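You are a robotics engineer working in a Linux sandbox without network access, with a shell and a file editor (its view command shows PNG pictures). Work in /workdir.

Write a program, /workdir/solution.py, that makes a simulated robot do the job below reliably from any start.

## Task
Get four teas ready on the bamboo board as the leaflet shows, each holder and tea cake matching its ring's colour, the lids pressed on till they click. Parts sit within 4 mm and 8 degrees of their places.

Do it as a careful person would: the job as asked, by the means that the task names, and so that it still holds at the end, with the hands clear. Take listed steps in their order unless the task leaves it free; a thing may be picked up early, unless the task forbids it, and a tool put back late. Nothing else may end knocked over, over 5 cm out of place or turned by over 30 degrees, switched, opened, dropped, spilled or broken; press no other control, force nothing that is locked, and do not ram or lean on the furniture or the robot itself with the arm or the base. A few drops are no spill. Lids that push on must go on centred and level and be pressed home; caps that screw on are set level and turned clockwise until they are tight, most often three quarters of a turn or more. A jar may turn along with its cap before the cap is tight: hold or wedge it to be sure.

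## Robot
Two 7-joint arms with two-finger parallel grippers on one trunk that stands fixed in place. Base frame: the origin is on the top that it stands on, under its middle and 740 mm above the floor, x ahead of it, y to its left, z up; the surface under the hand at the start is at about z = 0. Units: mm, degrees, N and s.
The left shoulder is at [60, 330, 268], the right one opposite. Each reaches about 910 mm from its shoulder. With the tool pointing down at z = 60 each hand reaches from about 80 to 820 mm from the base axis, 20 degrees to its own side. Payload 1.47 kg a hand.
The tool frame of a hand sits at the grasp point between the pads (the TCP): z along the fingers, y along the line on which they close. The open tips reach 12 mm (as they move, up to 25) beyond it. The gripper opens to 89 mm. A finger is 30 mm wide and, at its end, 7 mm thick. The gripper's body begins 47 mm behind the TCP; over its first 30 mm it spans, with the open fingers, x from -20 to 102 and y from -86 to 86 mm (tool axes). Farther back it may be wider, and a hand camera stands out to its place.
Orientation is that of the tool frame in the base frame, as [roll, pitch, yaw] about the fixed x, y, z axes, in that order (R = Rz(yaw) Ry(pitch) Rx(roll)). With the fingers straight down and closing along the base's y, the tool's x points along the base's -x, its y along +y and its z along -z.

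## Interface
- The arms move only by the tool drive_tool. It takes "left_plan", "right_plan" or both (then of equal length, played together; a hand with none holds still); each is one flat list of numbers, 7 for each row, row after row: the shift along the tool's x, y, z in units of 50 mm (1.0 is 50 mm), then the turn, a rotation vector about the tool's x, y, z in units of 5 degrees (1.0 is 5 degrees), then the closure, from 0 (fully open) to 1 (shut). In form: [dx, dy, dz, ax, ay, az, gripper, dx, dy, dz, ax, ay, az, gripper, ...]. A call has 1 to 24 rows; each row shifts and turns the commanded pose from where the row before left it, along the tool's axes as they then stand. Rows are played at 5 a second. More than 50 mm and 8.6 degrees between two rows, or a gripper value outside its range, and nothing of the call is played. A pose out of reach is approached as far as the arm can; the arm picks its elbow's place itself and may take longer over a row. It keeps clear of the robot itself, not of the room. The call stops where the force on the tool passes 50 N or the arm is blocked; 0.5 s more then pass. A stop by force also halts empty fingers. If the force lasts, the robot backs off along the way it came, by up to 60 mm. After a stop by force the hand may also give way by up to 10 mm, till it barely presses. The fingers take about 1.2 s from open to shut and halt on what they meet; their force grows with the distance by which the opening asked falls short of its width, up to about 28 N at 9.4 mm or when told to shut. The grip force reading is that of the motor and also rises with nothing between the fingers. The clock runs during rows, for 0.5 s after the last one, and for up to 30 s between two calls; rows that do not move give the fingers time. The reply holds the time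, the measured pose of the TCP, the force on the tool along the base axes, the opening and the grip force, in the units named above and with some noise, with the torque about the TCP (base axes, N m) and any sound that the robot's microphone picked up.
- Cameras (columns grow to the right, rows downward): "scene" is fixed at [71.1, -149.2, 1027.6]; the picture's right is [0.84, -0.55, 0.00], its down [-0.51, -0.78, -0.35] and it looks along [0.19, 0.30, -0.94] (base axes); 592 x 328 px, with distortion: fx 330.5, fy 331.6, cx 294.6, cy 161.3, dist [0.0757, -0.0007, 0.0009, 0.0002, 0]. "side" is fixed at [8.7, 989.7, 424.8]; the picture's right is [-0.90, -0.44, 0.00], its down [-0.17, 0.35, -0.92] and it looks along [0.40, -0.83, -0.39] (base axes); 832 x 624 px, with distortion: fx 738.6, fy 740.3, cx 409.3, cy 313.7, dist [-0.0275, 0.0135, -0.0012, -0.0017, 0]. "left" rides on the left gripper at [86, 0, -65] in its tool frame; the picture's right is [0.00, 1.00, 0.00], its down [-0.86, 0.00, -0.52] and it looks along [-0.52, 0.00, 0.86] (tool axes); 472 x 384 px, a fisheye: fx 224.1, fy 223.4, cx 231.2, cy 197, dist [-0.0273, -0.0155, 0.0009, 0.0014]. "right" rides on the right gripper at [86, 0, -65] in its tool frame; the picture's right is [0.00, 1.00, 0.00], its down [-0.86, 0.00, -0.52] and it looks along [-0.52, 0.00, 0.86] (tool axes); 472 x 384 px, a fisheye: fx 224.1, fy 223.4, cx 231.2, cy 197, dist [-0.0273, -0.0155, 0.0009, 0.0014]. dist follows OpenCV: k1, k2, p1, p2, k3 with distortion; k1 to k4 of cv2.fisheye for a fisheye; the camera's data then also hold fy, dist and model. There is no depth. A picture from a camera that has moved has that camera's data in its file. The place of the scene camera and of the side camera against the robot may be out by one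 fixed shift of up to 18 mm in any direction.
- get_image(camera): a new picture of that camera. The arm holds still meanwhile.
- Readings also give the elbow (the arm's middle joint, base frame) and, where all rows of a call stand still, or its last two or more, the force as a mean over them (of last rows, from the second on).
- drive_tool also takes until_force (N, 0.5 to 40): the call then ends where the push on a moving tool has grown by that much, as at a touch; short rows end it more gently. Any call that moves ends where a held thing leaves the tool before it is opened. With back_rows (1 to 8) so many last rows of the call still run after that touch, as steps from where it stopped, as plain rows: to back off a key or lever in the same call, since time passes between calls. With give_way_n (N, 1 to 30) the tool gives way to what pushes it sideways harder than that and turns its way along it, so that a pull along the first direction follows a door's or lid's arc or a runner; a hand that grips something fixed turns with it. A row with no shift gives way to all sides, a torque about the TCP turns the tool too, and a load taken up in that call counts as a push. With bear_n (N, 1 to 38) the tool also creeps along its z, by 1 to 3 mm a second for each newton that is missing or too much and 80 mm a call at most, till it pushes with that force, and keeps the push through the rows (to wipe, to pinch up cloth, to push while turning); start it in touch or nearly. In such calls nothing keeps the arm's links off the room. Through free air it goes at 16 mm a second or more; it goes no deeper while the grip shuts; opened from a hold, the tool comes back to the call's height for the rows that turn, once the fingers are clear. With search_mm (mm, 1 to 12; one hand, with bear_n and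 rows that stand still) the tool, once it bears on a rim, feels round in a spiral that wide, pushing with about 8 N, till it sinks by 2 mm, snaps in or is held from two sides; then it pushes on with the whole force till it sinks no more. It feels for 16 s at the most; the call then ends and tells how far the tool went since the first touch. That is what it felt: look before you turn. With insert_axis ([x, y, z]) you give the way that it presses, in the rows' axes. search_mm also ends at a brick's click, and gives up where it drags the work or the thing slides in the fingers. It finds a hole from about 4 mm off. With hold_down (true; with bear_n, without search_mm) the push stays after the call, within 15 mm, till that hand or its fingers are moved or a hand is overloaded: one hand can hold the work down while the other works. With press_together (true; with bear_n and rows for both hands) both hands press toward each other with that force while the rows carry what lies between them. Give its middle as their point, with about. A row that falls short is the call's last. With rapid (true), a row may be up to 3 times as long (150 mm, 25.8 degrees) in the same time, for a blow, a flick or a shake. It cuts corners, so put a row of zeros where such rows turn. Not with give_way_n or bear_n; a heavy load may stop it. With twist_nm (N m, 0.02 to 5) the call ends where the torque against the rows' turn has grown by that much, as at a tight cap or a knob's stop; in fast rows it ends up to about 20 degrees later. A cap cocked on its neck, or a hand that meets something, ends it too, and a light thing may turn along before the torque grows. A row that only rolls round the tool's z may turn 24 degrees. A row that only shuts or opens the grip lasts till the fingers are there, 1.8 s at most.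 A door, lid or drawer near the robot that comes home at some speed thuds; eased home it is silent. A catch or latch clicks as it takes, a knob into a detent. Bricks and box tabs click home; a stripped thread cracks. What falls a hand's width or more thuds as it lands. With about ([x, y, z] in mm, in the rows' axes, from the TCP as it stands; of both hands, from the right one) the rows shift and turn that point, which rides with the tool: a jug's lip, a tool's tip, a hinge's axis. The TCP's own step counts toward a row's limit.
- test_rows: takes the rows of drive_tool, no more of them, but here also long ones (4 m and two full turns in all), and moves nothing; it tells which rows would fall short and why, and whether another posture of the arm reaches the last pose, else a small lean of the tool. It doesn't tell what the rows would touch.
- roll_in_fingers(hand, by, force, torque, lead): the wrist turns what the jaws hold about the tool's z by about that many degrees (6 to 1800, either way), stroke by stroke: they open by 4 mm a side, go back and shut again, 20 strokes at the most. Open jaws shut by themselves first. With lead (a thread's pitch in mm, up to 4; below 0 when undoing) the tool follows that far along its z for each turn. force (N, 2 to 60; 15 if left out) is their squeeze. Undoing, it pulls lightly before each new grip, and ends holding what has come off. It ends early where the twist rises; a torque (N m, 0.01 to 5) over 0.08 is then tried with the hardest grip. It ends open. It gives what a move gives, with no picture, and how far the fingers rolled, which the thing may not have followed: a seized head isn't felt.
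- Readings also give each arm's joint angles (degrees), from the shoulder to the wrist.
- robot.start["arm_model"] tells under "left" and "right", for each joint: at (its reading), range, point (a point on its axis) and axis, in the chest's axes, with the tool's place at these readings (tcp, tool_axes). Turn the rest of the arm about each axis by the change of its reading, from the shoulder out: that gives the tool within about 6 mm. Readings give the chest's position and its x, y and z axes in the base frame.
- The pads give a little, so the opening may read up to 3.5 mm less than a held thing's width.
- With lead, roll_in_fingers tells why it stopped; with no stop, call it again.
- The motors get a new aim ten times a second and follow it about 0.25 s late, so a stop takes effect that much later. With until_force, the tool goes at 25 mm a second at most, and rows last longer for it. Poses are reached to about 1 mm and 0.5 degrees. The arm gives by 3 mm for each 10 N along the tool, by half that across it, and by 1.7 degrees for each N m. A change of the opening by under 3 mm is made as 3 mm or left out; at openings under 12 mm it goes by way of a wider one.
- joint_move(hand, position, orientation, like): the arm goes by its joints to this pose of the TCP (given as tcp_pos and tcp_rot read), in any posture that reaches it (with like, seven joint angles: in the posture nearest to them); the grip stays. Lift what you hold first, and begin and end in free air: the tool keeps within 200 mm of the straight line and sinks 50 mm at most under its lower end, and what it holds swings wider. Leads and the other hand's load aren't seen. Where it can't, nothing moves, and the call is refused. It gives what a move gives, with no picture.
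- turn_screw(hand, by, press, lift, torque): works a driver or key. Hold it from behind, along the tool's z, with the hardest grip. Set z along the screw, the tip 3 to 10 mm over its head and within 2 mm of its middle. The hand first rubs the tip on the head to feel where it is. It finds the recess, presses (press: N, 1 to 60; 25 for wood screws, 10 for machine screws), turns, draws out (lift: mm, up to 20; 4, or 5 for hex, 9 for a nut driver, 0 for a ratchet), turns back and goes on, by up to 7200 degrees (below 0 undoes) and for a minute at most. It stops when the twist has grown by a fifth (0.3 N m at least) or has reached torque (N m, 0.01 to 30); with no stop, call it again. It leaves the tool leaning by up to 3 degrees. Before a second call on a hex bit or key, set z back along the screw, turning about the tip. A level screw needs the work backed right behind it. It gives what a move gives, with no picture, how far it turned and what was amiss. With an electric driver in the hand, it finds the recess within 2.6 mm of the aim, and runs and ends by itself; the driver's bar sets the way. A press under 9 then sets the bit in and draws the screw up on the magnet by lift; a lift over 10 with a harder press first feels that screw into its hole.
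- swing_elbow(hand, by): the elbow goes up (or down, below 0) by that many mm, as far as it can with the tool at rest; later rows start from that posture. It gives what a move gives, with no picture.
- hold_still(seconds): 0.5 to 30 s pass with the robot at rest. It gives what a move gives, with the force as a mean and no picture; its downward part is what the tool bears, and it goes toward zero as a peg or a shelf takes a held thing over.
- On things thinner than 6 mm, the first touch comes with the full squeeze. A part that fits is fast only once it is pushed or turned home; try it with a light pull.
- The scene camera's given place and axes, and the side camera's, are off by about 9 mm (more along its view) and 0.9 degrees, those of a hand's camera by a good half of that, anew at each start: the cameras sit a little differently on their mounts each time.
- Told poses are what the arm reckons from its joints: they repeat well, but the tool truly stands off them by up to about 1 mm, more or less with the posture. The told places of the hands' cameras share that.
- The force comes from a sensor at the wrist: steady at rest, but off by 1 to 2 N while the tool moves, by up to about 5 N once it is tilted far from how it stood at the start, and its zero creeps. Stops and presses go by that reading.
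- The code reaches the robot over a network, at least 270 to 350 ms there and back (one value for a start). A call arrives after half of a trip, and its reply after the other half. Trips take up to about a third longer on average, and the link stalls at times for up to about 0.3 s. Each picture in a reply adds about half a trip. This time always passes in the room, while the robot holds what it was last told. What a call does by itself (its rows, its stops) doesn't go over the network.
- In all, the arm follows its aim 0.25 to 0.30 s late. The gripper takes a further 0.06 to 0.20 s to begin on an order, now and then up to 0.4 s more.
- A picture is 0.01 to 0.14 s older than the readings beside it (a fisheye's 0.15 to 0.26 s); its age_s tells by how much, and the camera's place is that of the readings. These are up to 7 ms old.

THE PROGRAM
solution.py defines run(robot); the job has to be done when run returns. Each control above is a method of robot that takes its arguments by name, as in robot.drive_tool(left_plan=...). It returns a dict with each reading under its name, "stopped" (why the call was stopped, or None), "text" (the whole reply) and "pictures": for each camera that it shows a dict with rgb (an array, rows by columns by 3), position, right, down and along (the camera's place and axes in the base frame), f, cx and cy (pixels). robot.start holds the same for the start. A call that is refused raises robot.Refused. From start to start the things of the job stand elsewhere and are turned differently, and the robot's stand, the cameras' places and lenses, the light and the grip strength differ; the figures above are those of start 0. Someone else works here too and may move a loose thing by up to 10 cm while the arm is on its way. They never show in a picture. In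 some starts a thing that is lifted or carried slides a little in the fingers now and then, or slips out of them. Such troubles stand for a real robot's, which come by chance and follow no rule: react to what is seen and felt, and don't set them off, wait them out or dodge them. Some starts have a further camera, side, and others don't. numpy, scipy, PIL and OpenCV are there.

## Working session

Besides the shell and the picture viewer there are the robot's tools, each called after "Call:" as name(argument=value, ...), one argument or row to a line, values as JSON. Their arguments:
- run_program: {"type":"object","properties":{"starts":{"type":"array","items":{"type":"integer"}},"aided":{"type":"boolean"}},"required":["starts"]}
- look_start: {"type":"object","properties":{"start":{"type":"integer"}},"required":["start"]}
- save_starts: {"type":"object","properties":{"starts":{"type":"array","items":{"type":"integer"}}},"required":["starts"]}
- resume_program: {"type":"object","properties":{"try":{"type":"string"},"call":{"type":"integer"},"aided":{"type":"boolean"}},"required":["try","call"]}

Start 0 reads:
time: 0.0
left_tcp_pos: [435.9, 455.1, 279.3]
left_tcp_rot: [-180.0, -0.1, 180.0]
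left_contact_force: [0.0, 0.0, 0.0]
left_moment: [0.0, 0.0, 0.0]
left_finger_gap: 88.9
left_finger_force: 0.1
left_joint angles: [-46.7, -17.4, 25.0, 124.4, 7.6, 71.7, 154.9]
left_elbow: [46.8, 284.0, 562.1]
right_tcp_pos: [493.7, -10.0, 256.2]
right_tcp_rot: [179.9, -0.2, 179.7]
right_contact_force: [0.0, 0.0, 0.0]
right_moment: [0.0, 0.0, 0.0]
right_finger_gap: 88.9
right_finger_force: 0.1
right_joint angles: [16.6, 13.3, 22.2, 96.7, -5.1, 71.0, -139.8]
right_elbow: [164.1, -278.0, 542.1]
chest position: [-0.1, -0.0, 268.0]
chest axes: [[1.0, 0.0, 0.0], [0.0, 1.0, 0.0], [0.0, 0.0, 1.0]]
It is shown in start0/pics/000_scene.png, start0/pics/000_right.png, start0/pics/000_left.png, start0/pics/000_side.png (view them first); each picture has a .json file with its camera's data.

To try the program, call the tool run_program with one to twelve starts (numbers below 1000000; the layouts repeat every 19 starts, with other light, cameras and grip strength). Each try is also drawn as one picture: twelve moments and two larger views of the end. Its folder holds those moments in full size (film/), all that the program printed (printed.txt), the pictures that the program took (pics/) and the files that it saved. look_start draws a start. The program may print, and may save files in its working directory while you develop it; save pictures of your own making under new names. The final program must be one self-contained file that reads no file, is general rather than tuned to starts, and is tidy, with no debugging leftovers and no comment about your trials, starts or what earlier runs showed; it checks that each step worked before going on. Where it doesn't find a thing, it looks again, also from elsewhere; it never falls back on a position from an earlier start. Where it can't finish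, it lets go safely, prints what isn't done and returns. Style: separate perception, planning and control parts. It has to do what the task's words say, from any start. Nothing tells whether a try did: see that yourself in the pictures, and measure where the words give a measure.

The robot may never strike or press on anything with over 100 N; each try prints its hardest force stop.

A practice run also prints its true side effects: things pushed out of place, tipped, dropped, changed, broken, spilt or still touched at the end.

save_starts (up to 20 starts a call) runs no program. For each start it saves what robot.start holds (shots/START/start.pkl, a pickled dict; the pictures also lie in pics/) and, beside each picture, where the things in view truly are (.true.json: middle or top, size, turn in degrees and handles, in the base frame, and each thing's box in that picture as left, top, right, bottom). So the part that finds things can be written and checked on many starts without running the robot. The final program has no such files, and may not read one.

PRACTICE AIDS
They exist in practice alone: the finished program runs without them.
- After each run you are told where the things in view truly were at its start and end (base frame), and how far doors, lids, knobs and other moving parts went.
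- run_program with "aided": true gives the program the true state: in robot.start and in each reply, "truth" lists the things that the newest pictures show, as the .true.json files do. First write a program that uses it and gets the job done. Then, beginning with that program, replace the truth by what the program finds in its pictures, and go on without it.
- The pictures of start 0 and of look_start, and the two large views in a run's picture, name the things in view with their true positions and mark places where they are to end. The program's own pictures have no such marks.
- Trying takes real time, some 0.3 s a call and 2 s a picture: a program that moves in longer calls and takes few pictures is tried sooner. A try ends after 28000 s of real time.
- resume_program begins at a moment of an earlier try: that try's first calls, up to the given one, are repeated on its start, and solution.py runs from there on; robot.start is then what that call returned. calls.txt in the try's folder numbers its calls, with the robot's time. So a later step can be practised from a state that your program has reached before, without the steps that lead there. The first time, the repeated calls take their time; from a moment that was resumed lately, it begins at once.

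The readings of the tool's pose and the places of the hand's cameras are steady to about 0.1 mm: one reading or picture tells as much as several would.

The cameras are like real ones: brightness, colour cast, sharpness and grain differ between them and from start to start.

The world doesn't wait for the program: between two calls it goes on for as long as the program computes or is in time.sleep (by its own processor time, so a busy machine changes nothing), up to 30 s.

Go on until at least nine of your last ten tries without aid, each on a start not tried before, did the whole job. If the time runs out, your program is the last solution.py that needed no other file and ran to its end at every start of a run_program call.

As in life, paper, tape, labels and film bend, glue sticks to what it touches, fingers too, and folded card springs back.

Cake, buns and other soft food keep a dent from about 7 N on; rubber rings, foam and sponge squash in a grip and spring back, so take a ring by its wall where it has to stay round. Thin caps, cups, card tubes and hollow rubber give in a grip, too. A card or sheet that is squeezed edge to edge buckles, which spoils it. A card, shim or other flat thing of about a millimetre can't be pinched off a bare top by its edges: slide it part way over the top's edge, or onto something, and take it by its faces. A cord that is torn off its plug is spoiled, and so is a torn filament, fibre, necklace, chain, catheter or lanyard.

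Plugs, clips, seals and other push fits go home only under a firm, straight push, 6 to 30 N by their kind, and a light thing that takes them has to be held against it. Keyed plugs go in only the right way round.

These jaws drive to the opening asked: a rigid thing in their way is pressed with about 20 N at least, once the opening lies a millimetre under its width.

```bash
cd /workdir; ls -laR . | head -50; cat start0/pics/*.json; nproc; python3 -V; python3 -c "import cv2, scipy, numpy; print(cv2.__version__, scipy.__version__, numpy.__version__)"
```

```text
.:
total 16
drwxr-xr-x  4 agent agent 4096 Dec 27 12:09 .
drwxr-xr-x 22 root  root  4096 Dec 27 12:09 ..
drwxr-xr-x  2 agent agent 4096 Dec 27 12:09 pics
drwxr-xr-x  3 agent agent 4096 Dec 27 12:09 start0

./pics:
total 8
drwxr-xr-x 2 agent agent 4096 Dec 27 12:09 .
drwxr-xr-x 4 agent agent 4096 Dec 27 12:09 ..

./start0:
total 12
drwxr-xr-x 3 agent agent 4096 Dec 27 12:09 .
drwxr-xr-x 4 agent agent 4096 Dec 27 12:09 ..
drwxr-xr-x 2 agent agent 4096 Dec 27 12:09 pics

./start0/pics:
total 1584
drwxr-xr-x 2 agent agent   4096 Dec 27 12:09 .
drwxr-xr-x 3 agent agent   4096 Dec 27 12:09 ..
-rw-r--r-- 1 agent agent    270 Jan  1  1970 000_left.json
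-rw-r--r-- 1 agent agent 254934 Jan  1  1970 000_left.png
-rw-r--r-- 1 agent agent    268 Jan  1  1970 000_right.json
-rw-r--r-- 1 agent agent 259036 Jan  1  1970 000_right.png
-rw-r--r-- 1 agent agent    273 Jan  1  1970 000_scene.json
-rw-r--r-- 1 agent agent 319224 Jan  1  1970 000_scene.png
-rw-r--r-- 1 agent agent    274 Jan  1  1970 000_side.json
-rw-r--r-- 1 agent agent 754890 Jan  1  1970 000_side.png
{"position": [349.2, 456.1, 343.6], "right": [-0.0001, 1.0, 0.0016], "down": [0.8575, -0.0007, 0.5144], "along": [0.5144, 0.0014, -0.8575], "f": 224.1, "cx": 231.2, "cy": 197.0, "fy": 223.4, "dist": [-0.0273, -0.0155, 0.0009, 0.0014], "model": "fisheye", "age_s": 0.233}{"position": [407.4, -9.7, 321.0], "right": [0.0046, 1.0, 0.0033], "down": [0.8579, -0.0057, 0.5138], "along": [0.5138, 0.0005, -0.8579], "f": 224.1, "cx": 231.2, "cy": 197.0, "fy": 223.4, "dist": [-0.0273, -0.0155, 0.0009, 0.0014], "model": "fisheye", "age_s": 0.223}{"position": [71.1, -149.2, 1027.6], "right": [0.8375, -0.5464, 0.0], "down": [-0.511, -0.7833, -0.3541], "along": [0.1935, 0.2966, -0.9352], "f": 330.5, "cx": 294.6, "cy": 161.3, "fy": 331.6, "dist": [0.0757, -0.0007, 0.0009, 0.0002, 0], "model": "radial", "age_s": 0.068}{"position": [8.7, 989.7, 424.8], "right": [-0.8993, -0.4374, 0.0], "down": [-0.1709, 0.3512, -0.9206], "along": [0.4027, -0.8278, -0.3906], "f": 738.6, "cx": 409.3, "cy": 313.7, "fy": 740.3, "dist": [-0.0275, 0.0135, -0.0012, -0.0017, 0], "model": "radial", "age_s": 0.114}2
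Python 3.13.15
4.12.0 1.16.1 2.3.5
```

View /workdir/start0/pics/000_scene.png

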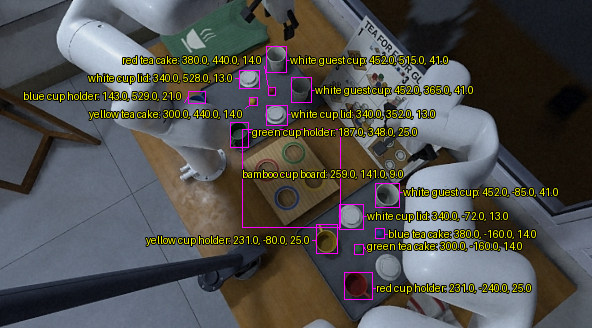

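View /workdir/start0/pics/000_right.png

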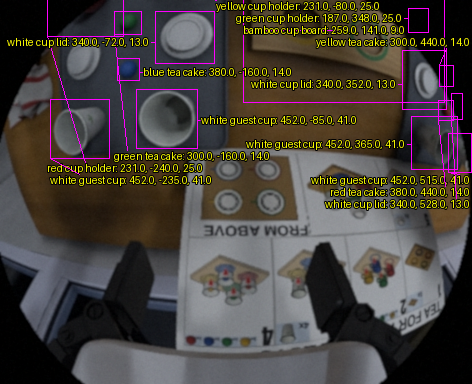

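View /workdir/start0/pics/000_left.png

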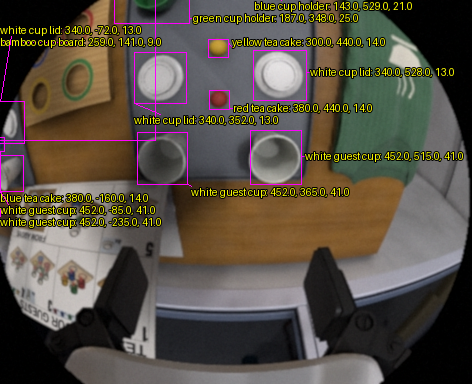

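View /workdir/start0/pics/000_side.png

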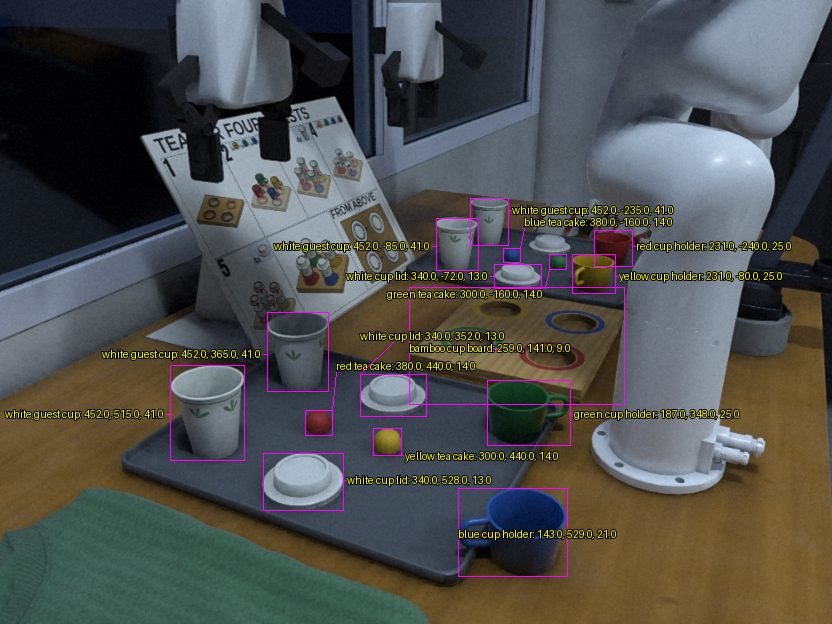

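Call:
save_starts(
  starts=[0,1,2,3,4,5,6,7,8,9,10,11,12,13,14,15,16,17,18],
)

```text
shots/0: start.pkl, pics/000_scene.true.json, pics/000_right.true.json, pics/000_left.true.json, pics/000_side.true.json
shots/1: start.pkl, pics/000_scene.true.json, pics/000_right.true.json, pics/000_left.true.json, pics/000_side.true.json
shots/2: start.pkl, pics/000_scene.true.json, pics/000_right.true.json, pics/000_left.true.json, pics/000_side.true.json
shots/3: start.pkl, pics/000_scene.true.json, pics/000_right.true.json, pics/000_left.true.json, pics/000_side.true.json
shots/4: start.pkl, pics/000_scene.true.json, pics/000_right.true.json, pics/000_left.true.json, pics/000_side.true.json
shots/5: start.pkl, pics/000_scene.true.json, pics/000_right.true.json, pics/000_left.true.json, pics/000_side.true.json
shots/6: start.pkl, pics/000_scene.true.json, pics/000_right.true.json, pics/000_left.true.json, pics/000_side.true.json
shots/7: start.pkl, pics/000_scene.true.json, pics/000_right.true.json, pics/000_left.true.json, pics/000_side.true.json
shots/8: start.pkl, pics/000_scene.true.json, pics/000_right.true.json, pics/000_left.true.json, pics/000_side.true.json
shots/9: start.pkl, pics/000_scene.true.json, pics/000_right.true.json, pics/000_left.true.json, pics/000_side.true.json
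shots/10: start.pkl, pics/000_scene.true.json, pics/000_right.true.json, pics/000_left.true.json, pics/000_side.true.json
shots/11: start.pkl, pics/000_scene.true.json, pics/000_right.true.json, pics/000_left.true.json, pics/000_side.true.json
shots/12: start.pkl, pics/000_scene.true.json, pics/000_right.true.json, pics/000_left.true.json, pics/000_side.true.json
shots/13: start.pkl, pics/000_scene.true.json, pics/000_right.true.json, pics/000_left.true.json, pics/000_side.true.json
shots/14: start.pkl, pics/000_scene.true.json, pics/000_right.true.json, pics/000_left.true.json, pics/000_side.true.json
shots/15: start.pkl, pics/000_scene.true.json, pics/000_right.true.json, pics/000_left.true.json, pics/000_side.true.json
shots/16: start.pkl, pics/000_scene.true.json, pics/000_right.true.json, pics/000_left.true.json, pics/000_side.true.json
shots/17: start.pkl, pics/000_scene.true.json, pics/000_right.true.json, pics/000_left.true.json, pics/000_side.true.json
shots/18: start.pkl, pics/000_scene.true.json, pics/000_right.true.json, pics/000_left.true.json, pics/000_side.true.json
```

```bash
cd /workdir; ls -R shots | head -40; cat shots/0/pics/*scene*.true.json
```

```text
shots:
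0
1
10
11
12
13
14
15
16
17
18
2
3
4
5
6
7
8
9

shots/0:
pics
start.pkl

shots/0/pics:
000_left.json
000_left.png
000_left.true.json
000_right.json
000_right.png
000_right.true.json
000_scene.json
000_scene.png
000_scene.true.json
000_side.json
000_side.png
000_side.true.json

shots/1:
{"time_s": 0.0, "things": [{"name": "bamboo cup board", "centre": [259.0, 141.0, 9.0], "size": [250.0, 210.0, 18.0], "yaw": -89.0, "tilt": 0, "foot_top_z": [0.0, 18.0], "box": [242, 129, 340, 227]}, {"name": "blue cup holder", "centre": [143.0, 529.0, 21.0], "size": [86.0, 62.0, 42.0], "yaw": 36.0, "tilt": 0, "foot_top_z": [0.0, 42.0], "box": [188, 91, 205, 103]}, {"name": "white guest cup", "centre": [452.0, 515.0, 41.0], "size": [68.0, 68.0, 74.0], "yaw": -130.0, "tilt": 0, "foot_top_z": [4.0, 78.0], "box": [266, 46, 286, 72]}, {"name": "blue tea cake", "centre": [380.0, -160.0, 14.0], "size": [27.0, 26.0, 20.0], "yaw": 0.0, "tilt": 0, "foot_top_z": [4.0, 24.0], "box": [375, 228, 384, 238]}, {"name": "green cup holder", "centre": [187.0, 348.0, 25.0], "size": [86.0, 62.0, 42.0], "yaw": -149.0, "tilt": 0, "foot_top_z": [4.0, 46.0], "box": [230, 122, 248, 147]}, {"name": "white guest cup", "centre": [452.0, 365.0, 41.0], "size": [68.0, 68.0, 74.0], "yaw": -50.0, "tilt": 0, "foot_top_z": [4.0, 78.0], "box": [291, 77, 311, 102]}, {"name": "green tea cake", "centre": [300.0, -160.0, 14.0], "size": [27.0, 26.0, 20.0], "yaw": 0.0, "tilt": 0, "foot_top_z": [4.0, 24.0], "box": [354, 244, 363, 254]}, {"name": "yellow cup holder", "centre": [231.0, -80.0, 25.0], "size": [86.0, 62.0, 42.0], "yaw": 75.0, "tilt": 0, "foot_top_z": [4.0, 46.0], "box": [316, 224, 337, 253]}, {"name": "white guest cup", "centre": [452.0, -85.0, 41.0], "size": [68.0, 68.0, 74.0], "yaw": -130.0, "tilt": 0, "foot_top_z": [4.0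, 78.0], "box": [375, 183, 399, 207]}, {"name": "yellow tea cake", "centre": [300.0, 440.0, 14.0], "size": [27.0, 26.0, 20.0], "yaw": 0.0, "tilt": 0, "foot_top_z": [4.0, 24.0], "box": [249, 97, 257, 105]}, {"name": "red cup holder", "centre": [231.0, -240.0, 25.0], "size": [86.0, 62.0, 42.0], "yaw": -75.0, "tilt": 0, "foot_top_z": [4.0, 46.0], "box": [344, 272, 372, 299]}, {"name": "white guest cup", "centre": [452.0, -235.0, 41.0], "size": [68.0, 68.0, 74.0], "yaw": -50.0, "tilt": 0, "foot_top_z": [4.0, 78.0]}, {"name": "red tea cake", "centre": [380.0, 440.0, 14.0], "size": [27.0, 26.0, 20.0], "yaw": 0.0, "tilt": 0, "foot_top_z": [4.0, 24.0], "box": [268, 87, 275, 95]}, {"name": "white cup lid", "centre": [340.0, 528.0, 13.0], "size": [74.0, 74.0, 18.0], "yaw": 0.0, "tilt": 0, "foot_top_z": [4.0, 23.0], "box": [239, 70, 259, 88]}, {"name": "white cup lid", "centre": [340.0, 352.0, 13.0], "size": [74.0, 74.0, 18.0], "yaw": 0.0, "tilt": 0, "foot_top_z": [4.0, 23.0], "box": [266, 105, 287, 125]}, {"name": "white cup lid", "centre": [340.0, -72.0, 13.0], "size": [74.0, 74.0, 18.0], "yaw": 0.0, "tilt": 0, "foot_top_z": [4.0, 23.0], "box": [339, 204, 363, 229]}]}
```

```bash
cd /workdir; cat > summ.py <<'E'
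import json,glob,pickle,numpy as np
for s in range(19):
    th={}
    for f in glob.glob(f'shots/{s}/pics/*.true.json'):
        d=json.load(open(f))
        for t in d['things']:
            th[(t['name'],tuple(t['centre']))]=t
    st=pickle.load(open(f'shots/{s}/start.pkl','rb'))
    print('==',s,list(st['pictures'].keys()),st['left_tcp_pos'],st['right_tcp_pos'],st['chest position'])
    if s<6:
      for k in sorted(th): print('  ',k[0],k[1],th[k]['yaw'],th[k]['size'], {kk:v for kk,v in th[k].items() if kk not in('name','centre','yaw','size','box','foot_top_z','tilt')})
st=pickle.load(open(f'shots/0/start.pkl','rb'))
for k,v in st.items():
    if k!='pictures': print(k,v)
E
python3 summ.py
```

```text
== 0 ['scene', 'right', 'left', 'side'] [435.9, 455.1, 279.3] [493.7, -10.0, 256.2] [-0.1, -0.0, 268.0]
   bamboo cup board (259.0, 141.0, 9.0) -89.0 [250.0, 210.0, 18.0] {}
   blue cup holder (143.0, 529.0, 21.0) 36.0 [86.0, 62.0, 42.0] {}
   blue tea cake (380.0, -160.0, 14.0) 0.0 [27.0, 26.0, 20.0] {}
   green cup holder (187.0, 348.0, 25.0) -149.0 [86.0, 62.0, 42.0] {}
   green tea cake (300.0, -160.0, 14.0) 0.0 [27.0, 26.0, 20.0] {}
   red cup holder (231.0, -240.0, 25.0) -75.0 [86.0, 62.0, 42.0] {}
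   red tea cake (380.0, 440.0, 14.0) 0.0 [27.0, 26.0, 20.0] {}
   white cup lid (340.0, -72.0, 13.0) 0.0 [74.0, 74.0, 18.0] {}
   white cup lid (340.0, 352.0, 13.0) 0.0 [74.0, 74.0, 18.0] {}
   white cup lid (340.0, 528.0, 13.0) 0.0 [74.0, 74.0, 18.0] {}
   white guest cup (452.0, -235.0, 41.0) -50.0 [68.0, 68.0, 74.0] {}
   white guest cup (452.0, -85.0, 41.0) -130.0 [68.0, 68.0, 74.0] {}
   white guest cup (452.0, 365.0, 41.0) -50.0 [68.0, 68.0, 74.0] {}
   white guest cup (452.0, 515.0, 41.0) -130.0 [68.0, 68.0, 74.0] {}
   yellow cup holder (231.0, -80.0, 25.0) 75.0 [86.0, 62.0, 42.0] {}
   yellow tea cake (300.0, 440.0, 14.0) 0.0 [27.0, 26.0, 20.0] {}
== 1 ['scene', 'right', 'left', 'side'] [411.3, 212.1, 295.6] [367.3, -137.9, 335.6] [0.2, 0.1, 268.3]
   bamboo cup board (272.0, 39.0, 9.0) -94.0 [250.0, 210.0, 18.0] {}
   blue cup holder (196.0, 397.0, 25.0) 121.0 [86.0, 62.0, 42.0] {}
   blue tea cake (380.0, -260.0, 14.0) 0.0 [27.0, 26.0, 20.0] {}
   green cup holder (231.0, 260.0, 25.0) -75.0 [86.0, 62.0, 42.0] {}
   green tea cake (300.0, -260.0, 14.0) 0.0 [27.0, 26.0, 20.0] {}
   red cup holder (231.0, -340.0, 25.0) -75.0 [86.0, 62.0, 42.0] {}
   red tea cake (380.0, 340.0, 14.0) 0.0 [27.0, 26.0, 20.0] {}
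   white cup lid (340.0, -172.0, 13.0) 0.0 [74.0, 74.0, 18.0] {}
   white cup lid (340.0, 252.0, 13.0) 0.0 [74.0, 74.0, 18.0] {}
   white cup lid (340.0, 428.0, 13.0) 0.0 [74.0, 74.0, 18.0] {}
   white guest cup (452.0, -335.0, 41.0) -50.0 [68.0, 68.0, 74.0] {}
   white guest cup (452.0, -185.0, 41.0) -130.0 [68.0, 68.0, 74.0] {}
   white guest cup (452.0, 265.0, 41.0) -50.0 [68.0, 68.0, 74.0] {}
   white guest cup (452.0, 415.0, 41.0) -130.0 [68.0, 68.0, 74.0] {}
   yellow cup holder (231.0, -180.0, 25.0) 75.0 [86.0, 62.0, 42.0] {}
   yellow tea cake (300.0, 340.0, 14.0) 0.0 [27.0, 26.0, 20.0] {}
== 2 ['scene', 'right', 'left', 'side'] [365.1, 141.4, 330.7] [368.4, -132.8, 318.2] [-0.1, 0.0, 268.1]
   bamboo cup board (295.0, 40.0, 9.0) -90.0 [250.0, 210.0, 18.0] {}
   blue cup holder (107.0, 144.0, 21.0) 136.0 [86.0, 62.0, 42.0] {}
   blue tea cake (380.0, -260.0, 14.0) 0.0 [27.0, 26.0, 20.0] {}
   green cup holder (224.0, 365.0, 25.0) 97.0 [86.0, 62.0, 42.0] {}
   green tea cake (300.0, -260.0, 14.0) 0.0 [27.0, 26.0, 20.0] {}
   red cup holder (231.0, -340.0, 25.0) -75.0 [86.0, 62.0, 42.0] {}
   red tea cake (380.0, 340.0, 14.0) 0.0 [27.0, 26.0, 20.0] {}
   white cup lid (340.0, -172.0, 13.0) 0.0 [74.0, 74.0, 18.0] {}
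   white cup lid (340.0, 252.0, 13.0) 0.0 [74.0, 74.0, 18.0] {}
   white cup lid (340.0, 428.0, 13.0) 0.0 [74.0, 74.0, 18.0] {}
   white guest cup (452.0, -335.0, 41.0) -50.0 [68.0, 68.0, 74.0] {}
   white guest cup (452.0, -185.0, 41.0) -130.0 [68.0, 68.0, 74.0] {}
   white guest cup (452.0, 265.0, 41.0) -50.0 [68.0, 68.0, 74.0] {}
   white guest cup (452.0, 415.0, 41.0) -130.0 [68.0, 68.0, 74.0] {}
   yellow cup holder (231.0, -180.0, 25.0) 75.0 [86.0, 62.0, 42.0] {}
   yellow tea cake (300.0, 340.0, 14.0) 0.0 [27.0, 26.0, 20.0] {}
== 3 ['scene', 'right', 'left', 'side'] [367.5, 134.8, 328.6] [380.5, -263.6, 314.9] [-0.1, -0.0, 268.0]
   bamboo cup board (295.0, -10.0, 9.0) -90.0 [250.0, 210.0, 18.0] {}
   blue cup holder (212.0, 363.0, 25.0) 119.0 [86.0, 62.0, 42.0] {}
   blue tea cake (380.0, -310.0, 14.0) 0.0 [27.0, 26.0, 20.0] {}
   green cup holder (231.0, 210.0, 25.0) -75.0 [86.0, 62.0, 42.0] {}
   green tea cake (300.0, -310.0, 14.0) 0.0 [27.0, 26.0, 20.0] {}
   red cup holder (231.0, -390.0, 25.0) -75.0 [86.0, 62.0, 42.0] {}
   red tea cake (380.0, 290.0, 14.0) 0.0 [27.0, 26.0, 20.0] {}
   white cup lid (340.0, -222.0, 13.0) 0.0 [74.0, 74.0, 18.0] {}
   white cup lid (340.0, 202.0, 13.0) 0.0 [74.0, 74.0, 18.0] {}
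   white cup lid (340.0, 378.0, 13.0) 0.0 [74.0, 74.0, 18.0] {}
   white guest cup (452.0, -385.0, 41.0) -50.0 [68.0, 68.0, 74.0] {}
   white guest cup (452.0, -235.0, 41.0) -130.0 [68.0, 68.0, 74.0] {}
   white guest cup (452.0, 215.0, 41.0) -50.0 [68.0, 68.0, 74.0] {}
   white guest cup (452.0, 365.0, 41.0) -130.0 [68.0, 68.0, 74.0] {}
   yellow cup holder (231.0, -230.0, 25.0) 75.0 [86.0, 62.0, 42.0] {}
   yellow tea cake (300.0, 290.0, 14.0) 0.0 [27.0, 26.0, 20.0] {}
== 4 ['scene', 'right', 'left', 'side'] [434.0, 310.6, 263.4] [459.7, -55.2, 267.3] [0.2, 0.1, 268.1]
   bamboo cup board (295.0, 90.0, 9.0) -90.0 [250.0, 210.0, 18.0] {}
   blue cup holder (224.0, 492.0, 25.0) 116.0 [86.0, 62.0, 42.0] {}
   blue tea cake (380.0, -210.0, 14.0) 0.0 [27.0, 26.0, 20.0] {}
   green cup holder (231.0, 310.0, 25.0) -75.0 [86.0, 62.0, 42.0] {}
   green tea cake (300.0, -210.0, 14.0) 0.0 [27.0, 26.0, 20.0] {}
   red cup holder (231.0, -290.0, 25.0) -75.0 [86.0, 62.0, 42.0] {}
   red tea cake (380.0, 390.0, 14.0) 0.0 [27.0, 26.0, 20.0] {}
   white cup lid (340.0, -122.0, 13.0) 0.0 [74.0, 74.0, 18.0] {}
   white cup lid (340.0, 302.0, 13.0) 0.0 [74.0, 74.0, 18.0] {}
   white cup lid (340.0, 478.0, 13.0) 0.0 [74.0, 74.0, 18.0] {}
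   white guest cup (452.0, -285.0, 41.0) -50.0 [68.0, 68.0, 74.0] {}
   white guest cup (452.0, -135.0, 41.0) -130.0 [68.0, 68.0, 74.0] {}
   white guest cup (452.0, 315.0, 41.0) -50.0 [68.0, 68.0, 74.0] {}
   white guest cup (452.0, 465.0, 41.0) -130.0 [68.0, 68.0, 74.0] {}
   yellow cup holder (231.0, -130.0, 25.0) 75.0 [86.0, 62.0, 42.0] {}
   yellow tea cake (300.0, 390.0, 14.0) 0.0 [27.0, 26.0, 20.0] {}
== 5 ['scene', 'right', 'left', 'side'] [437.7, 150.3, 253.8] [464.5, -159.8, 250.9] [-0.0, -0.1, 268.0]
   bamboo cup board (292.0, 39.0, 9.0) -87.0 [250.0, 210.0, 18.0] {}
   blue cup holder (231.0, 420.0, 25.0) 75.0 [86.0, 62.0, 42.0] {}
   blue tea cake (380.0, -260.0, 14.0) 0.0 [27.0, 26.0, 20.0] {}
   green cup holder (36.0, 177.0, 21.0) -118.0 [86.0, 62.0, 42.0] {}
   green tea cake (300.0, -260.0, 14.0) 0.0 [27.0, 26.0, 20.0] {}
   red cup holder (231.0, -340.0, 25.0) -75.0 [86.0, 62.0, 42.0] {}
   red tea cake (380.0, 340.0, 14.0) 0.0 [27.0, 26.0, 20.0] {}
   white cup lid (340.0, -172.0, 13.0) 0.0 [74.0, 74.0, 18.0] {}
   white cup lid (340.0, 252.0, 13.0) 0.0 [74.0, 74.0, 18.0] {}
   white cup lid (340.0, 428.0, 13.0) 0.0 [74.0, 74.0, 18.0] {}
   white guest cup (452.0, -335.0, 41.0) -50.0 [68.0, 68.0, 74.0] {}
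   white guest cup (452.0, -185.0, 41.0) -130.0 [68.0, 68.0, 74.0] {}
   white guest cup (452.0, 265.0, 41.0) -50.0 [68.0, 68.0, 74.0] {}
   white guest cup (452.0, 415.0, 41.0) -130.0 [68.0, 68.0, 74.0] {}
   yellow cup holder (231.0, -180.0, 25.0) 75.0 [86.0, 62.0, 42.0] {}
   yellow tea cake (300.0, 340.0, 14.0) 0.0 [27.0, 26.0, 20.0] {}
== 6 ['scene', 'right', 'left', 'side'] [424.8, 183.4, 312.3] [436.5, -153.6, 298.1] [0.2, 0.0, 268.2]
== 7 ['scene', 'right', 'left', 'side'] [427.9, 176.3, 253.9] [441.0, -138.8, 289.3] [-0.0, 0.0, 268.0]
== 8 ['scene', 'right', 'left', 'side'] [376.6, 269.3, 322.0] [489.5, -110.5, 249.8] [0.2, 0.2, 268.0]
== 9 ['scene', 'right', 'left', 'side'] [435.9, 154.9, 269.6] [414.0, -205.9, 309.8] [0.1, -0.0, 268.1]
== 10 ['scene', 'right', 'left', 'side'] [411.2, 212.6, 254.5] [372.4, -121.6, 317.7] [-0.0, 0.1, 268.0]
== 11 ['scene', 'right', 'left', 'side'] [402.7, 228.6, 259.6] [385.1, -69.0, 289.5] [0.0, 0.1, 268.0]
== 12 ['scene', 'right', 'left', 'side'] [409.2, 215.8, 262.8] [431.6, -167.0, 254.8] [-0.2, -0.0, 268.0]
== 13 ['scene', 'right', 'left', 'side'] [430.2, 171.2, 283.5] [444.4, -129.5, 253.3] [0.1, 0.2, 268.0]
== 14 ['scene', 'right', 'left', 'side'] [420.4, 193.1, 285.4] [374.8, -113.4, 311.1] [-0.1, -0.0, 268.1]
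== 15 ['scene', 'right', 'left', 'side'] [341.0, 192.3, 346.6] [358.7, -157.1, 346.4] [0.1, 0.0, 267.9]
== 16 ['scene', 'right', 'left', 'side'] [434.1, 160.2, 265.3] [362.2, -149.2, 347.2] [0.0, -0.2, 268.0]
== 17 ['scene', 'right', 'left', 'side'] [434.3, 161.0, 259.0] [401.6, -230.1, 264.3] [-0.1, -0.0, 268.3]
== 18 ['scene', 'right', 'left', 'side'] [352.5, 356.4, 342.9] [461.8, -32.5, 256.5] [-0.0, 0.1, 268.1]
stopped None
text time: 0.0
left_tcp_pos: [435.9, 455.1, 279.3]
left_tcp_rot: [-180.0, -0.1, 180.0]
left_contact_force: [0.0, 0.0, 0.0]
left_moment: [0.0, 0.0, 0.0]
left_finger_gap: 88.9
left_finger_force: 0.1
left_joint angles: [-46.7, -17.4, 25.0, 124.4, 7.6, 71.7, 154.9]
left_elbow: [46.8, 284.0, 562.1]
right_tcp_pos: [493.7, -10.0, 256.2]
right_tcp_rot: [179.9, -0.2, 179.7]
right_contact_force: [0.0, 0.0, 0.0]
right_moment: [0.0, 0.0, 0.0]
right_finger_gap: 88.9
right_finger_force: 0.1
right_joint angles: [16.6, 13.3, 22.2, 96.7, -5.1, 71.0, -139.8]
right_elbow: [164.1, -278.0, 542.1]
chest position: [-0.1, -0.0, 268.0]
chest axes: [[1.0, 0.0, 0.0], [0.0, 1.0, 0.0], [0.0, 0.0, 1.0]]
time 0.0
left_tcp_pos [435.9, 455.1, 279.3]
left_tcp_rot [-180.0, -0.1, 180.0]
left_contact_force [0.0, 0.0, 0.0]
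left_moment [0.0, 0.0, 0.0]
left_finger_gap 88.9
left_finger_force 0.1
left_joint angles [-46.7, -17.4, 25.0, 124.4, 7.6, 71.7, 154.9]
left_elbow [46.8, 284.0, 562.1]
right_tcp_pos [493.7, -10.0, 256.2]
right_tcp_rot [179.9, -0.2, 179.7]
right_contact_force [0.0, 0.0, 0.0]
right_moment [0.0, 0.0, 0.0]
right_finger_gap 88.9
right_finger_force 0.1
right_joint angles [16.6, 13.3, 22.2, 96.7, -5.1, 71.0, -139.8]
right_elbow [164.1, -278.0, 542.1]
chest position [-0.1, -0.0, 268.0]
chest axes [[1.0, 0.0, 0.0], [0.0, 1.0, 0.0], [0.0, 0.0, 1.0]]
arm_model {'left': {'at': [-46.72, -17.43, 25.05, 124.44, 7.61, 71.71, 154.87], 'range': [[-175.0, 175.0], [-116.0, 118.0], [-175.0, 175.0], [-3.0, 181.0], [-175.0, 175.0], [-95.0, 178.0], [-175.0, 175.0]], 'point': [[60.0, 330.0, 0.0], [60.0, 330.0, 0.0], [-0.2, 266.1, 279.6], [47.1, 283.9, 293.8], [367.7, 422.9, 258.5], [367.7, 422.9, 258.5], [436.3, 455.1, 161.4]], 'axis': [[0.0, 0.0, -1.0], [-0.728, 0.6856, 0.0], [0.2053, 0.218, -0.9541], [-0.3827, 0.9151, 0.1268], [-0.859, -0.4029, 0.3158], [-0.4243, 0.9055, 0.0012], [0.0024, -0.0002, 1.0]], 'slides': [False, False, False, False, False, False, False], 'tcp': [435.9, 455.1, 11.6], 'tool_axes': [[-1.0, 0.0005, 0.0024], [0.0005, 1.0, 0.0002], [-0.0024, 0.0002, -1.0]]}, 'right': {'at': [16.58, 13.32, 22.22, 96.75, -5.06, 71.03, -139.77], 'range': [[-175.0, 175.0], [-116.0, 118.0], [-175.0, 175.0], [-3.0, 181.0], [-175.0, 175.0], [-95.0, 178.0], [-175.0, 175.0]], 'point': [[60.0, -330.0, 0.0], [60.0, -330.0, 0.0], [124.7, -310.7, 285.1], [164.4, -278.2, 273.9], [436.3, -59.4, 235.2], [436.3, -59.4, 235.2], [494.2, -10.4, 138.1]], 'axis': [[0.0, 0.0, 1.0], [-0.2854, 0.9584, 0.0], [0.2209, 0.0658, 0.9731], [-0.617, 0.7821, 0.0872], [0.7242, 0.6076, -0.3262], [-0.6418, 0.7669, 0.0037], [-0.0033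, 0.0021, -1.0]], 'slides': [False, False, False, False, False, False, False], 'tcp': [493.7, -10.1, -11.7], 'tool_axes': [[-1.0, 0.0053, 0.0033], [0.0053, 1.0, 0.0021], [-0.0033, 0.0021, -1.0]]}}
```

```bash
cd /workdir; cat > summ2.py <<'E'
import json,glob,pickle,numpy as np
for s in range(19):
    th={}
    for f in glob.glob(f'shots/{s}/pics/*.true.json'):
        d=json.load(open(f))
        for t in d['things']:
            th[(t['name'],tuple(t['centre']))]=t
    out=[]
    for k in sorted(th):
        if 'holder' in k[0] or 'board' in k[0]: out.append(f"{k[0][:3]} {int(k[1][0])},{int(k[1][1])},{int(k[1][2])}@{int(th[k]['yaw'])}")
    c=[k[1][:2] for k in th if k[0]=='yellow tea cake']
    print(s,len(th),' | '.join(out), 'ycake',c)
E
python3 summ2.py
python3 - <<'E'
import cv2,numpy as np,pickle
ims=[]
for s in range(19):
    st=pickle.load(open(f'/workdir/shots/{s}/start.pkl','rb'))
    ims.append(cv2.resize(st['pictures']['scene']['rgb'],(592,328))[:,:,::-1])
    print(s,[ (k,p['rgb'].shape, np.round(p['position']).tolist(), round(p['f'])) for k,p in st['pictures'].items() if k in('scene','side')])
ims.append(ims[0]*0); ims.append(ims[0]*0)
cv2.imwrite('/workdir/pics/m0.png',np.vstack([np.hstack(ims[i*3:i*3+3]) for i in range(0,4)]))
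cv2.imwrite('/workdir/pics/m1.png',np.vstack([np.hstack(ims[i*3:i*3+3]) for i in range(4,7)]))
E
```

```text
0 16 bam 259,141,9@-89 | blu 143,529,21@36 | gre 187,348,25@-149 | red 231,-240,25@-75 | yel 231,-80,25@75 ycake [(300.0, 440.0)]
1 16 bam 272,39,9@-94 | blu 196,397,25@121 | gre 231,260,25@-75 | red 231,-340,25@-75 | yel 231,-180,25@75 ycake [(300.0, 340.0)]
2 16 bam 295,40,9@-90 | blu 107,144,21@136 | gre 224,365,25@97 | red 231,-340,25@-75 | yel 231,-180,25@75 ycake [(300.0, 340.0)]
3 16 bam 295,-10,9@-90 | blu 212,363,25@119 | gre 231,210,25@-75 | red 231,-390,25@-75 | yel 231,-230,25@75 ycake [(300.0, 290.0)]
4 16 bam 295,90,9@-90 | blu 224,492,25@116 | gre 231,310,25@-75 | red 231,-290,25@-75 | yel 231,-130,25@75 ycake [(300.0, 390.0)]
5 16 bam 292,39,9@-87 | blu 231,420,25@75 | gre 36,177,21@-118 | red 231,-340,25@-75 | yel 231,-180,25@75 ycake [(300.0, 340.0)]
6 16 bam 278,49,9@-90 | blu 218,429,25@30 | gre 206,251,25@107 | red 231,-340,25@-75 | yel 231,-180,25@75 ycake [(300.0, 340.0)]
7 16 bam 289,46,9@-93 | blu 231,420,25@75 | gre 102,207,21@-7 | red 231,-340,25@-75 | yel 231,-180,25@75 ycake [(300.0, 340.0)]
8 16 bam 295,90,9@-90 | blu 198,434,25@122 | gre 224,311,25@-75 | red 220,-289,25@-75 | yel 221,-130,25@75 ycake [(294.0, 390.0)]
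9 16 bam 284,36,9@-90 | blu 173,367,25@120 | gre 172,240,25@-114 | red 226,-341,25@-74 | yel 222,-182,25@76 ycake [(278.0, 340.0)]
10 16 bam 282,48,9@-89 | blu 215,404,25@57 | gre 216,288,25@28 | red 223,-332,25@-75 | yel 224,-173,25@75 ycake [(296.0, 347.0)]
11 16 bam 295,90,9@-90 | blu 212,483,25@0 | gre 192,293,25@-137 | red 224,-286,25@-75 | yel 222,-127,25@75 ycake [(287.0, 394.0)]
12 16 bam 295,40,9@-90 | blu 198,380,25@78 | gre 77,131,21@-83 | red 230,-332,25@-74 | yel 229,-173,25@76 ycake [(292.0, 348.0)]
13 16 bam 280,37,9@-92 | blu 191,417,25@8 | gre 215,273,25@-101 | red 227,-340,25@-74 | yel 224,-181,25@76 ycake [(282.0, 341.0)]
14 16 bam 295,40,9@-90 | blu 231,412,25@75 | gre 236,220,25@-5 | red 229,-347,25@-75 | yel 230,-188,25@75 ycake [(299.0, 332.0)]
15 16 bam 295,40,9@-90 | blu 229,290,25@-1 | gre 124,159,21@170 | red 231,-340,25@-75 | yel 231,-180,25@75 ycake [(300.0, 340.0)]
16 16 bam 265,35,9@-89 | blu 203,364,25@10 | gre 195,246,25@148 | red 227,-345,25@-74 | yel 225,-186,25@76 ycake [(285.0, 336.0)]
17 16 bam 270,-18,9@-92 | blu 195,339,25@93 | gre 195,208,25@142 | red 231,-390,25@-75 | yel 231,-230,25@75 ycake [(300.0, 290.0)]
18 16 bam 291,140,9@-92 | blu 226,553,25@145 | gre 191,374,25@-138 | red 231,-240,25@-75 | yel 231,-80,25@75 ycake [(300.0, 440.0)]
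0 [('scene', (328, 592, 3), [71.0, -149.0, 1028.0], 330), ('side', (624, 832, 3), [9.0, 990.0, 425.0], 739)]
1 [('scene', (328, 592, 3), [88.0, -6.0, 1082.0], 438), ('side', (624, 832, 3), [249.0, -822.0, 501.0], 731)]
2 [('scene', (328, 592, 3), [32.0, -175.0, 1035.0], 403), ('side', (624, 832, 3), [17.0, 838.0, 534.0], 803)]
3 [('scene', (328, 592, 3), [-29.0, -176.0, 1025.0], 438), ('side', (624, 832, 3), [630.0, 753.0, 530.0], 712)]
4 [('scene', (328, 592, 3), [43.0, 216.0, 1044.0], 438), ('side', (624, 832, 3), [209.0, -742.0, 482.0], 704)]
5 [('scene', (328, 592, 3), [32.0, -123.0, 1068.0], 438), ('side', (624, 832, 3), [-162.0, -1140.0, 436.0], 823)]
6 [('scene', (328, 592, 3), [46.0, -135.0, 1048.0], 411), ('side', (624, 832, 3), [40.0, 861.0, 513.0], 739)]
7 [('scene', (328, 592, 3), [175.0, -3.0, 1088.0], 438), ('side', (624, 832, 3), [106.0, -792.0, 514.0], 721)]
8 [('scene', (328, 592, 3), [-40.0, 123.0, 1037.0], 438), ('side', (624, 832, 3), [102.0, 937.0, 461.0], 779)]
9 [('scene', (328, 592, 3), [67.0, 18.0, 1072.0], 438), ('side', (624, 832, 3), [324.0, -854.0, 355.0], 782)]
10 [('scene', (328, 592, 3), [133.0, 85.0, 1086.0], 438), ('side', (624, 832, 3), [90.0, -836.0, 341.0], 822)]
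11 [('scene', (328, 592, 3), [-39.0, 232.0, 1028.0], 438), ('side', (624, 832, 3), [415.0, 965.0, 394.0], 744)]
12 [('scene', (328, 592, 3), [84.0, -70.0, 1068.0], 438), ('side', (624, 832, 3), [381.0, -1185.0, 437.0], 823)]
13 [('scene', (328, 592, 3), [-60.0, -18.0, 1032.0], 438), ('side', (624, 832, 3), [73.0, 901.0, 404.0], 778)]
14 [('scene', (328, 592, 3), [101.0, 23.0, 1075.0], 438), ('side', (624, 832, 3), [-55.0, 854.0, 390.0], 812)]
15 [('scene', (328, 592, 3), [-16.0, -80.0, 1038.0], 438), ('side', (624, 832, 3), [256.0, 927.0, 379.0], 775)]
16 [('scene', (328, 592, 3), [-188.0, -45.0, 1364.0], 438), ('side', (624, 832, 3), [35.0, -840.0, 340.0], 823)]
17 [('scene', (328, 592, 3), [59.0, -46.0, 1076.0], 438), ('side', (624, 832, 3), [20.0, 793.0, 548.0], 766)]
18 [('scene', (328, 592, 3), [85.0, 78.0, 1055.0], 438), ('side', (624, 832, 3), [-78.0, 945.0, 421.0], 766)]
```

View /workdir/pics/m0.png

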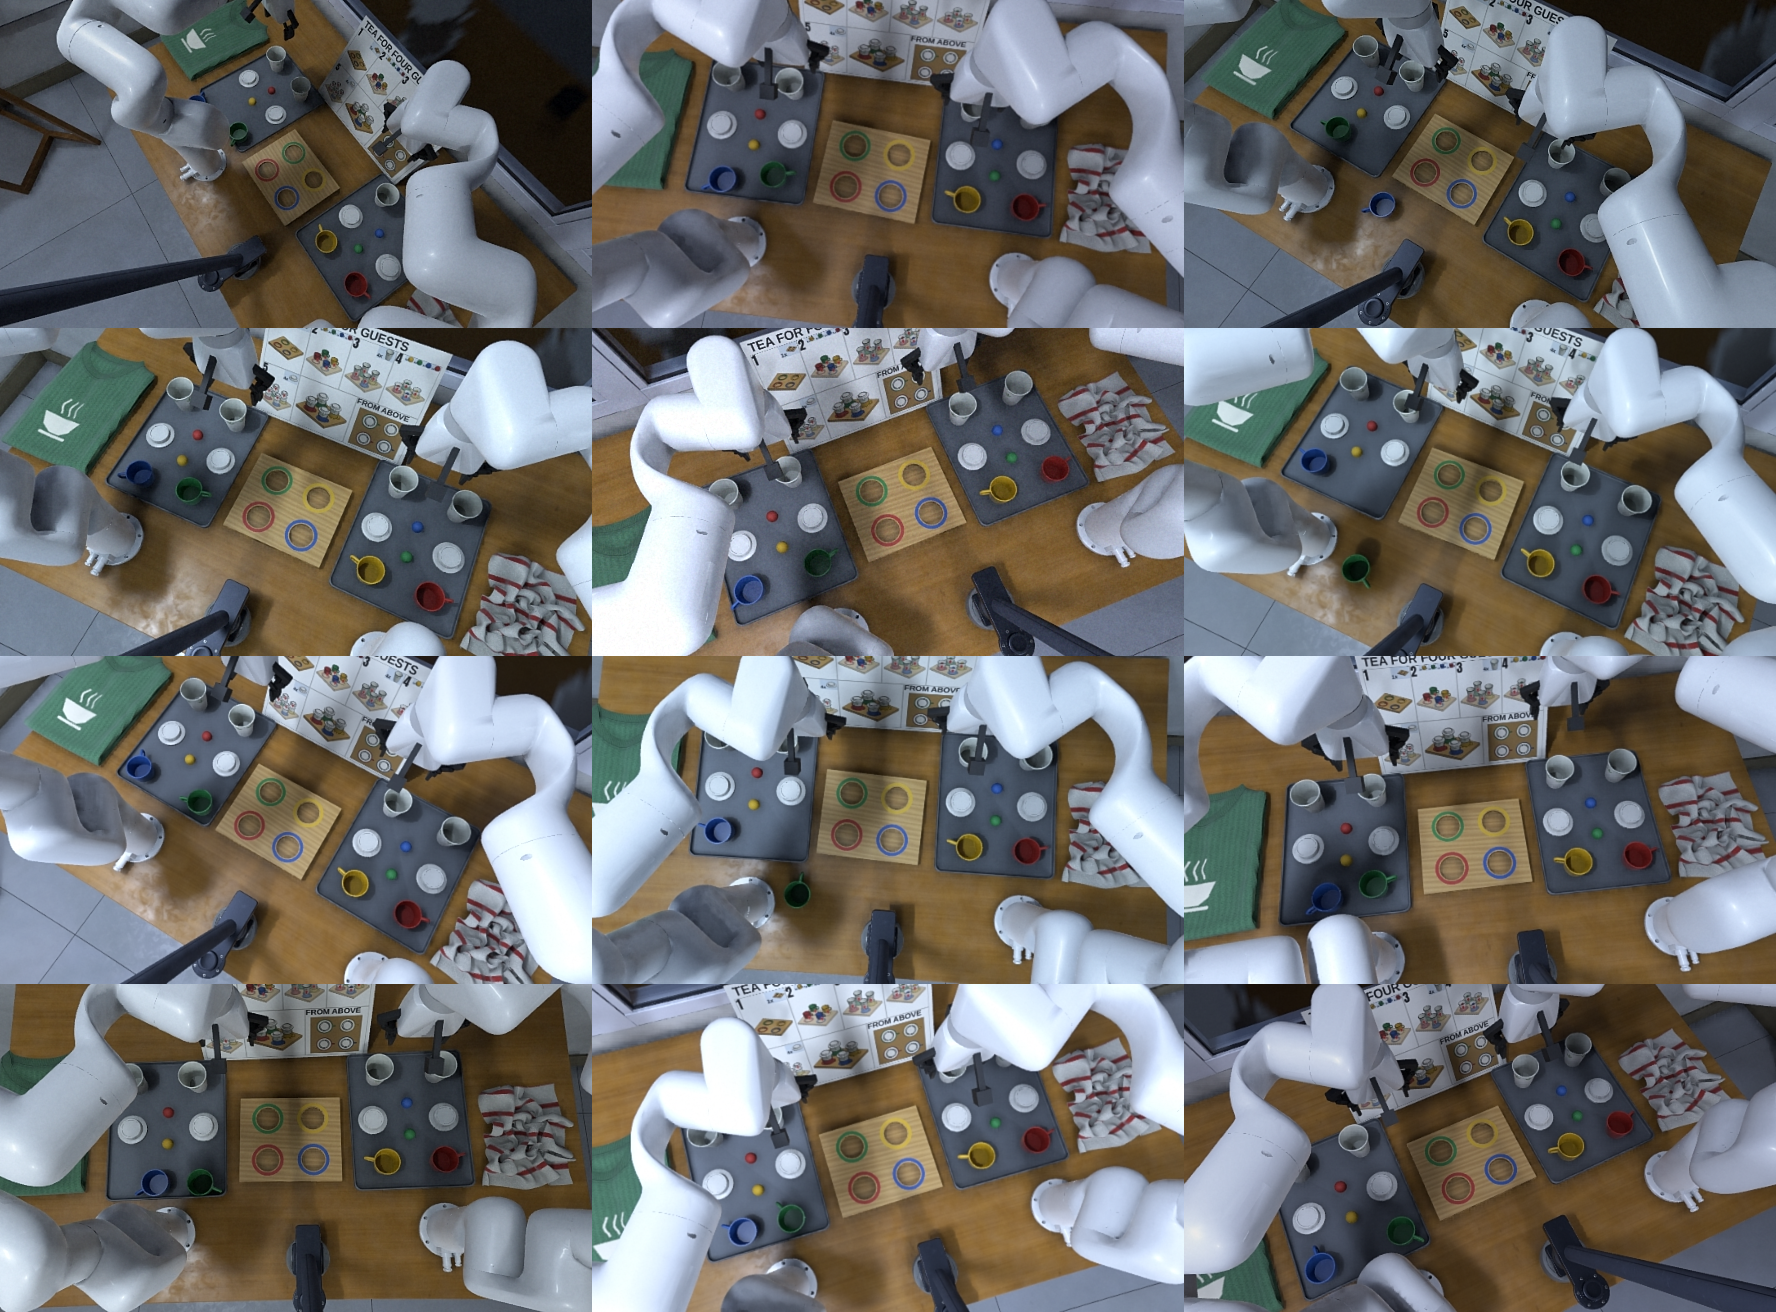

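```bash
cd /workdir; python3 - <<'E'
import cv2,numpy as np,pickle
def g(s,c):
    st=pickle.load(open(f'/workdir/shots/{s}/start.pkl','rb'))
    return st['pictures'][c]['rgb'][:,:,::-1]
ims=[g(s,'side') for s in (5,12,18,14)]
cv2.imwrite('/workdir/pics/m2.png',np.vstack([np.hstack(ims[:2]),np.hstack(ims[2:])]))
E
```

```text
(no output)
```

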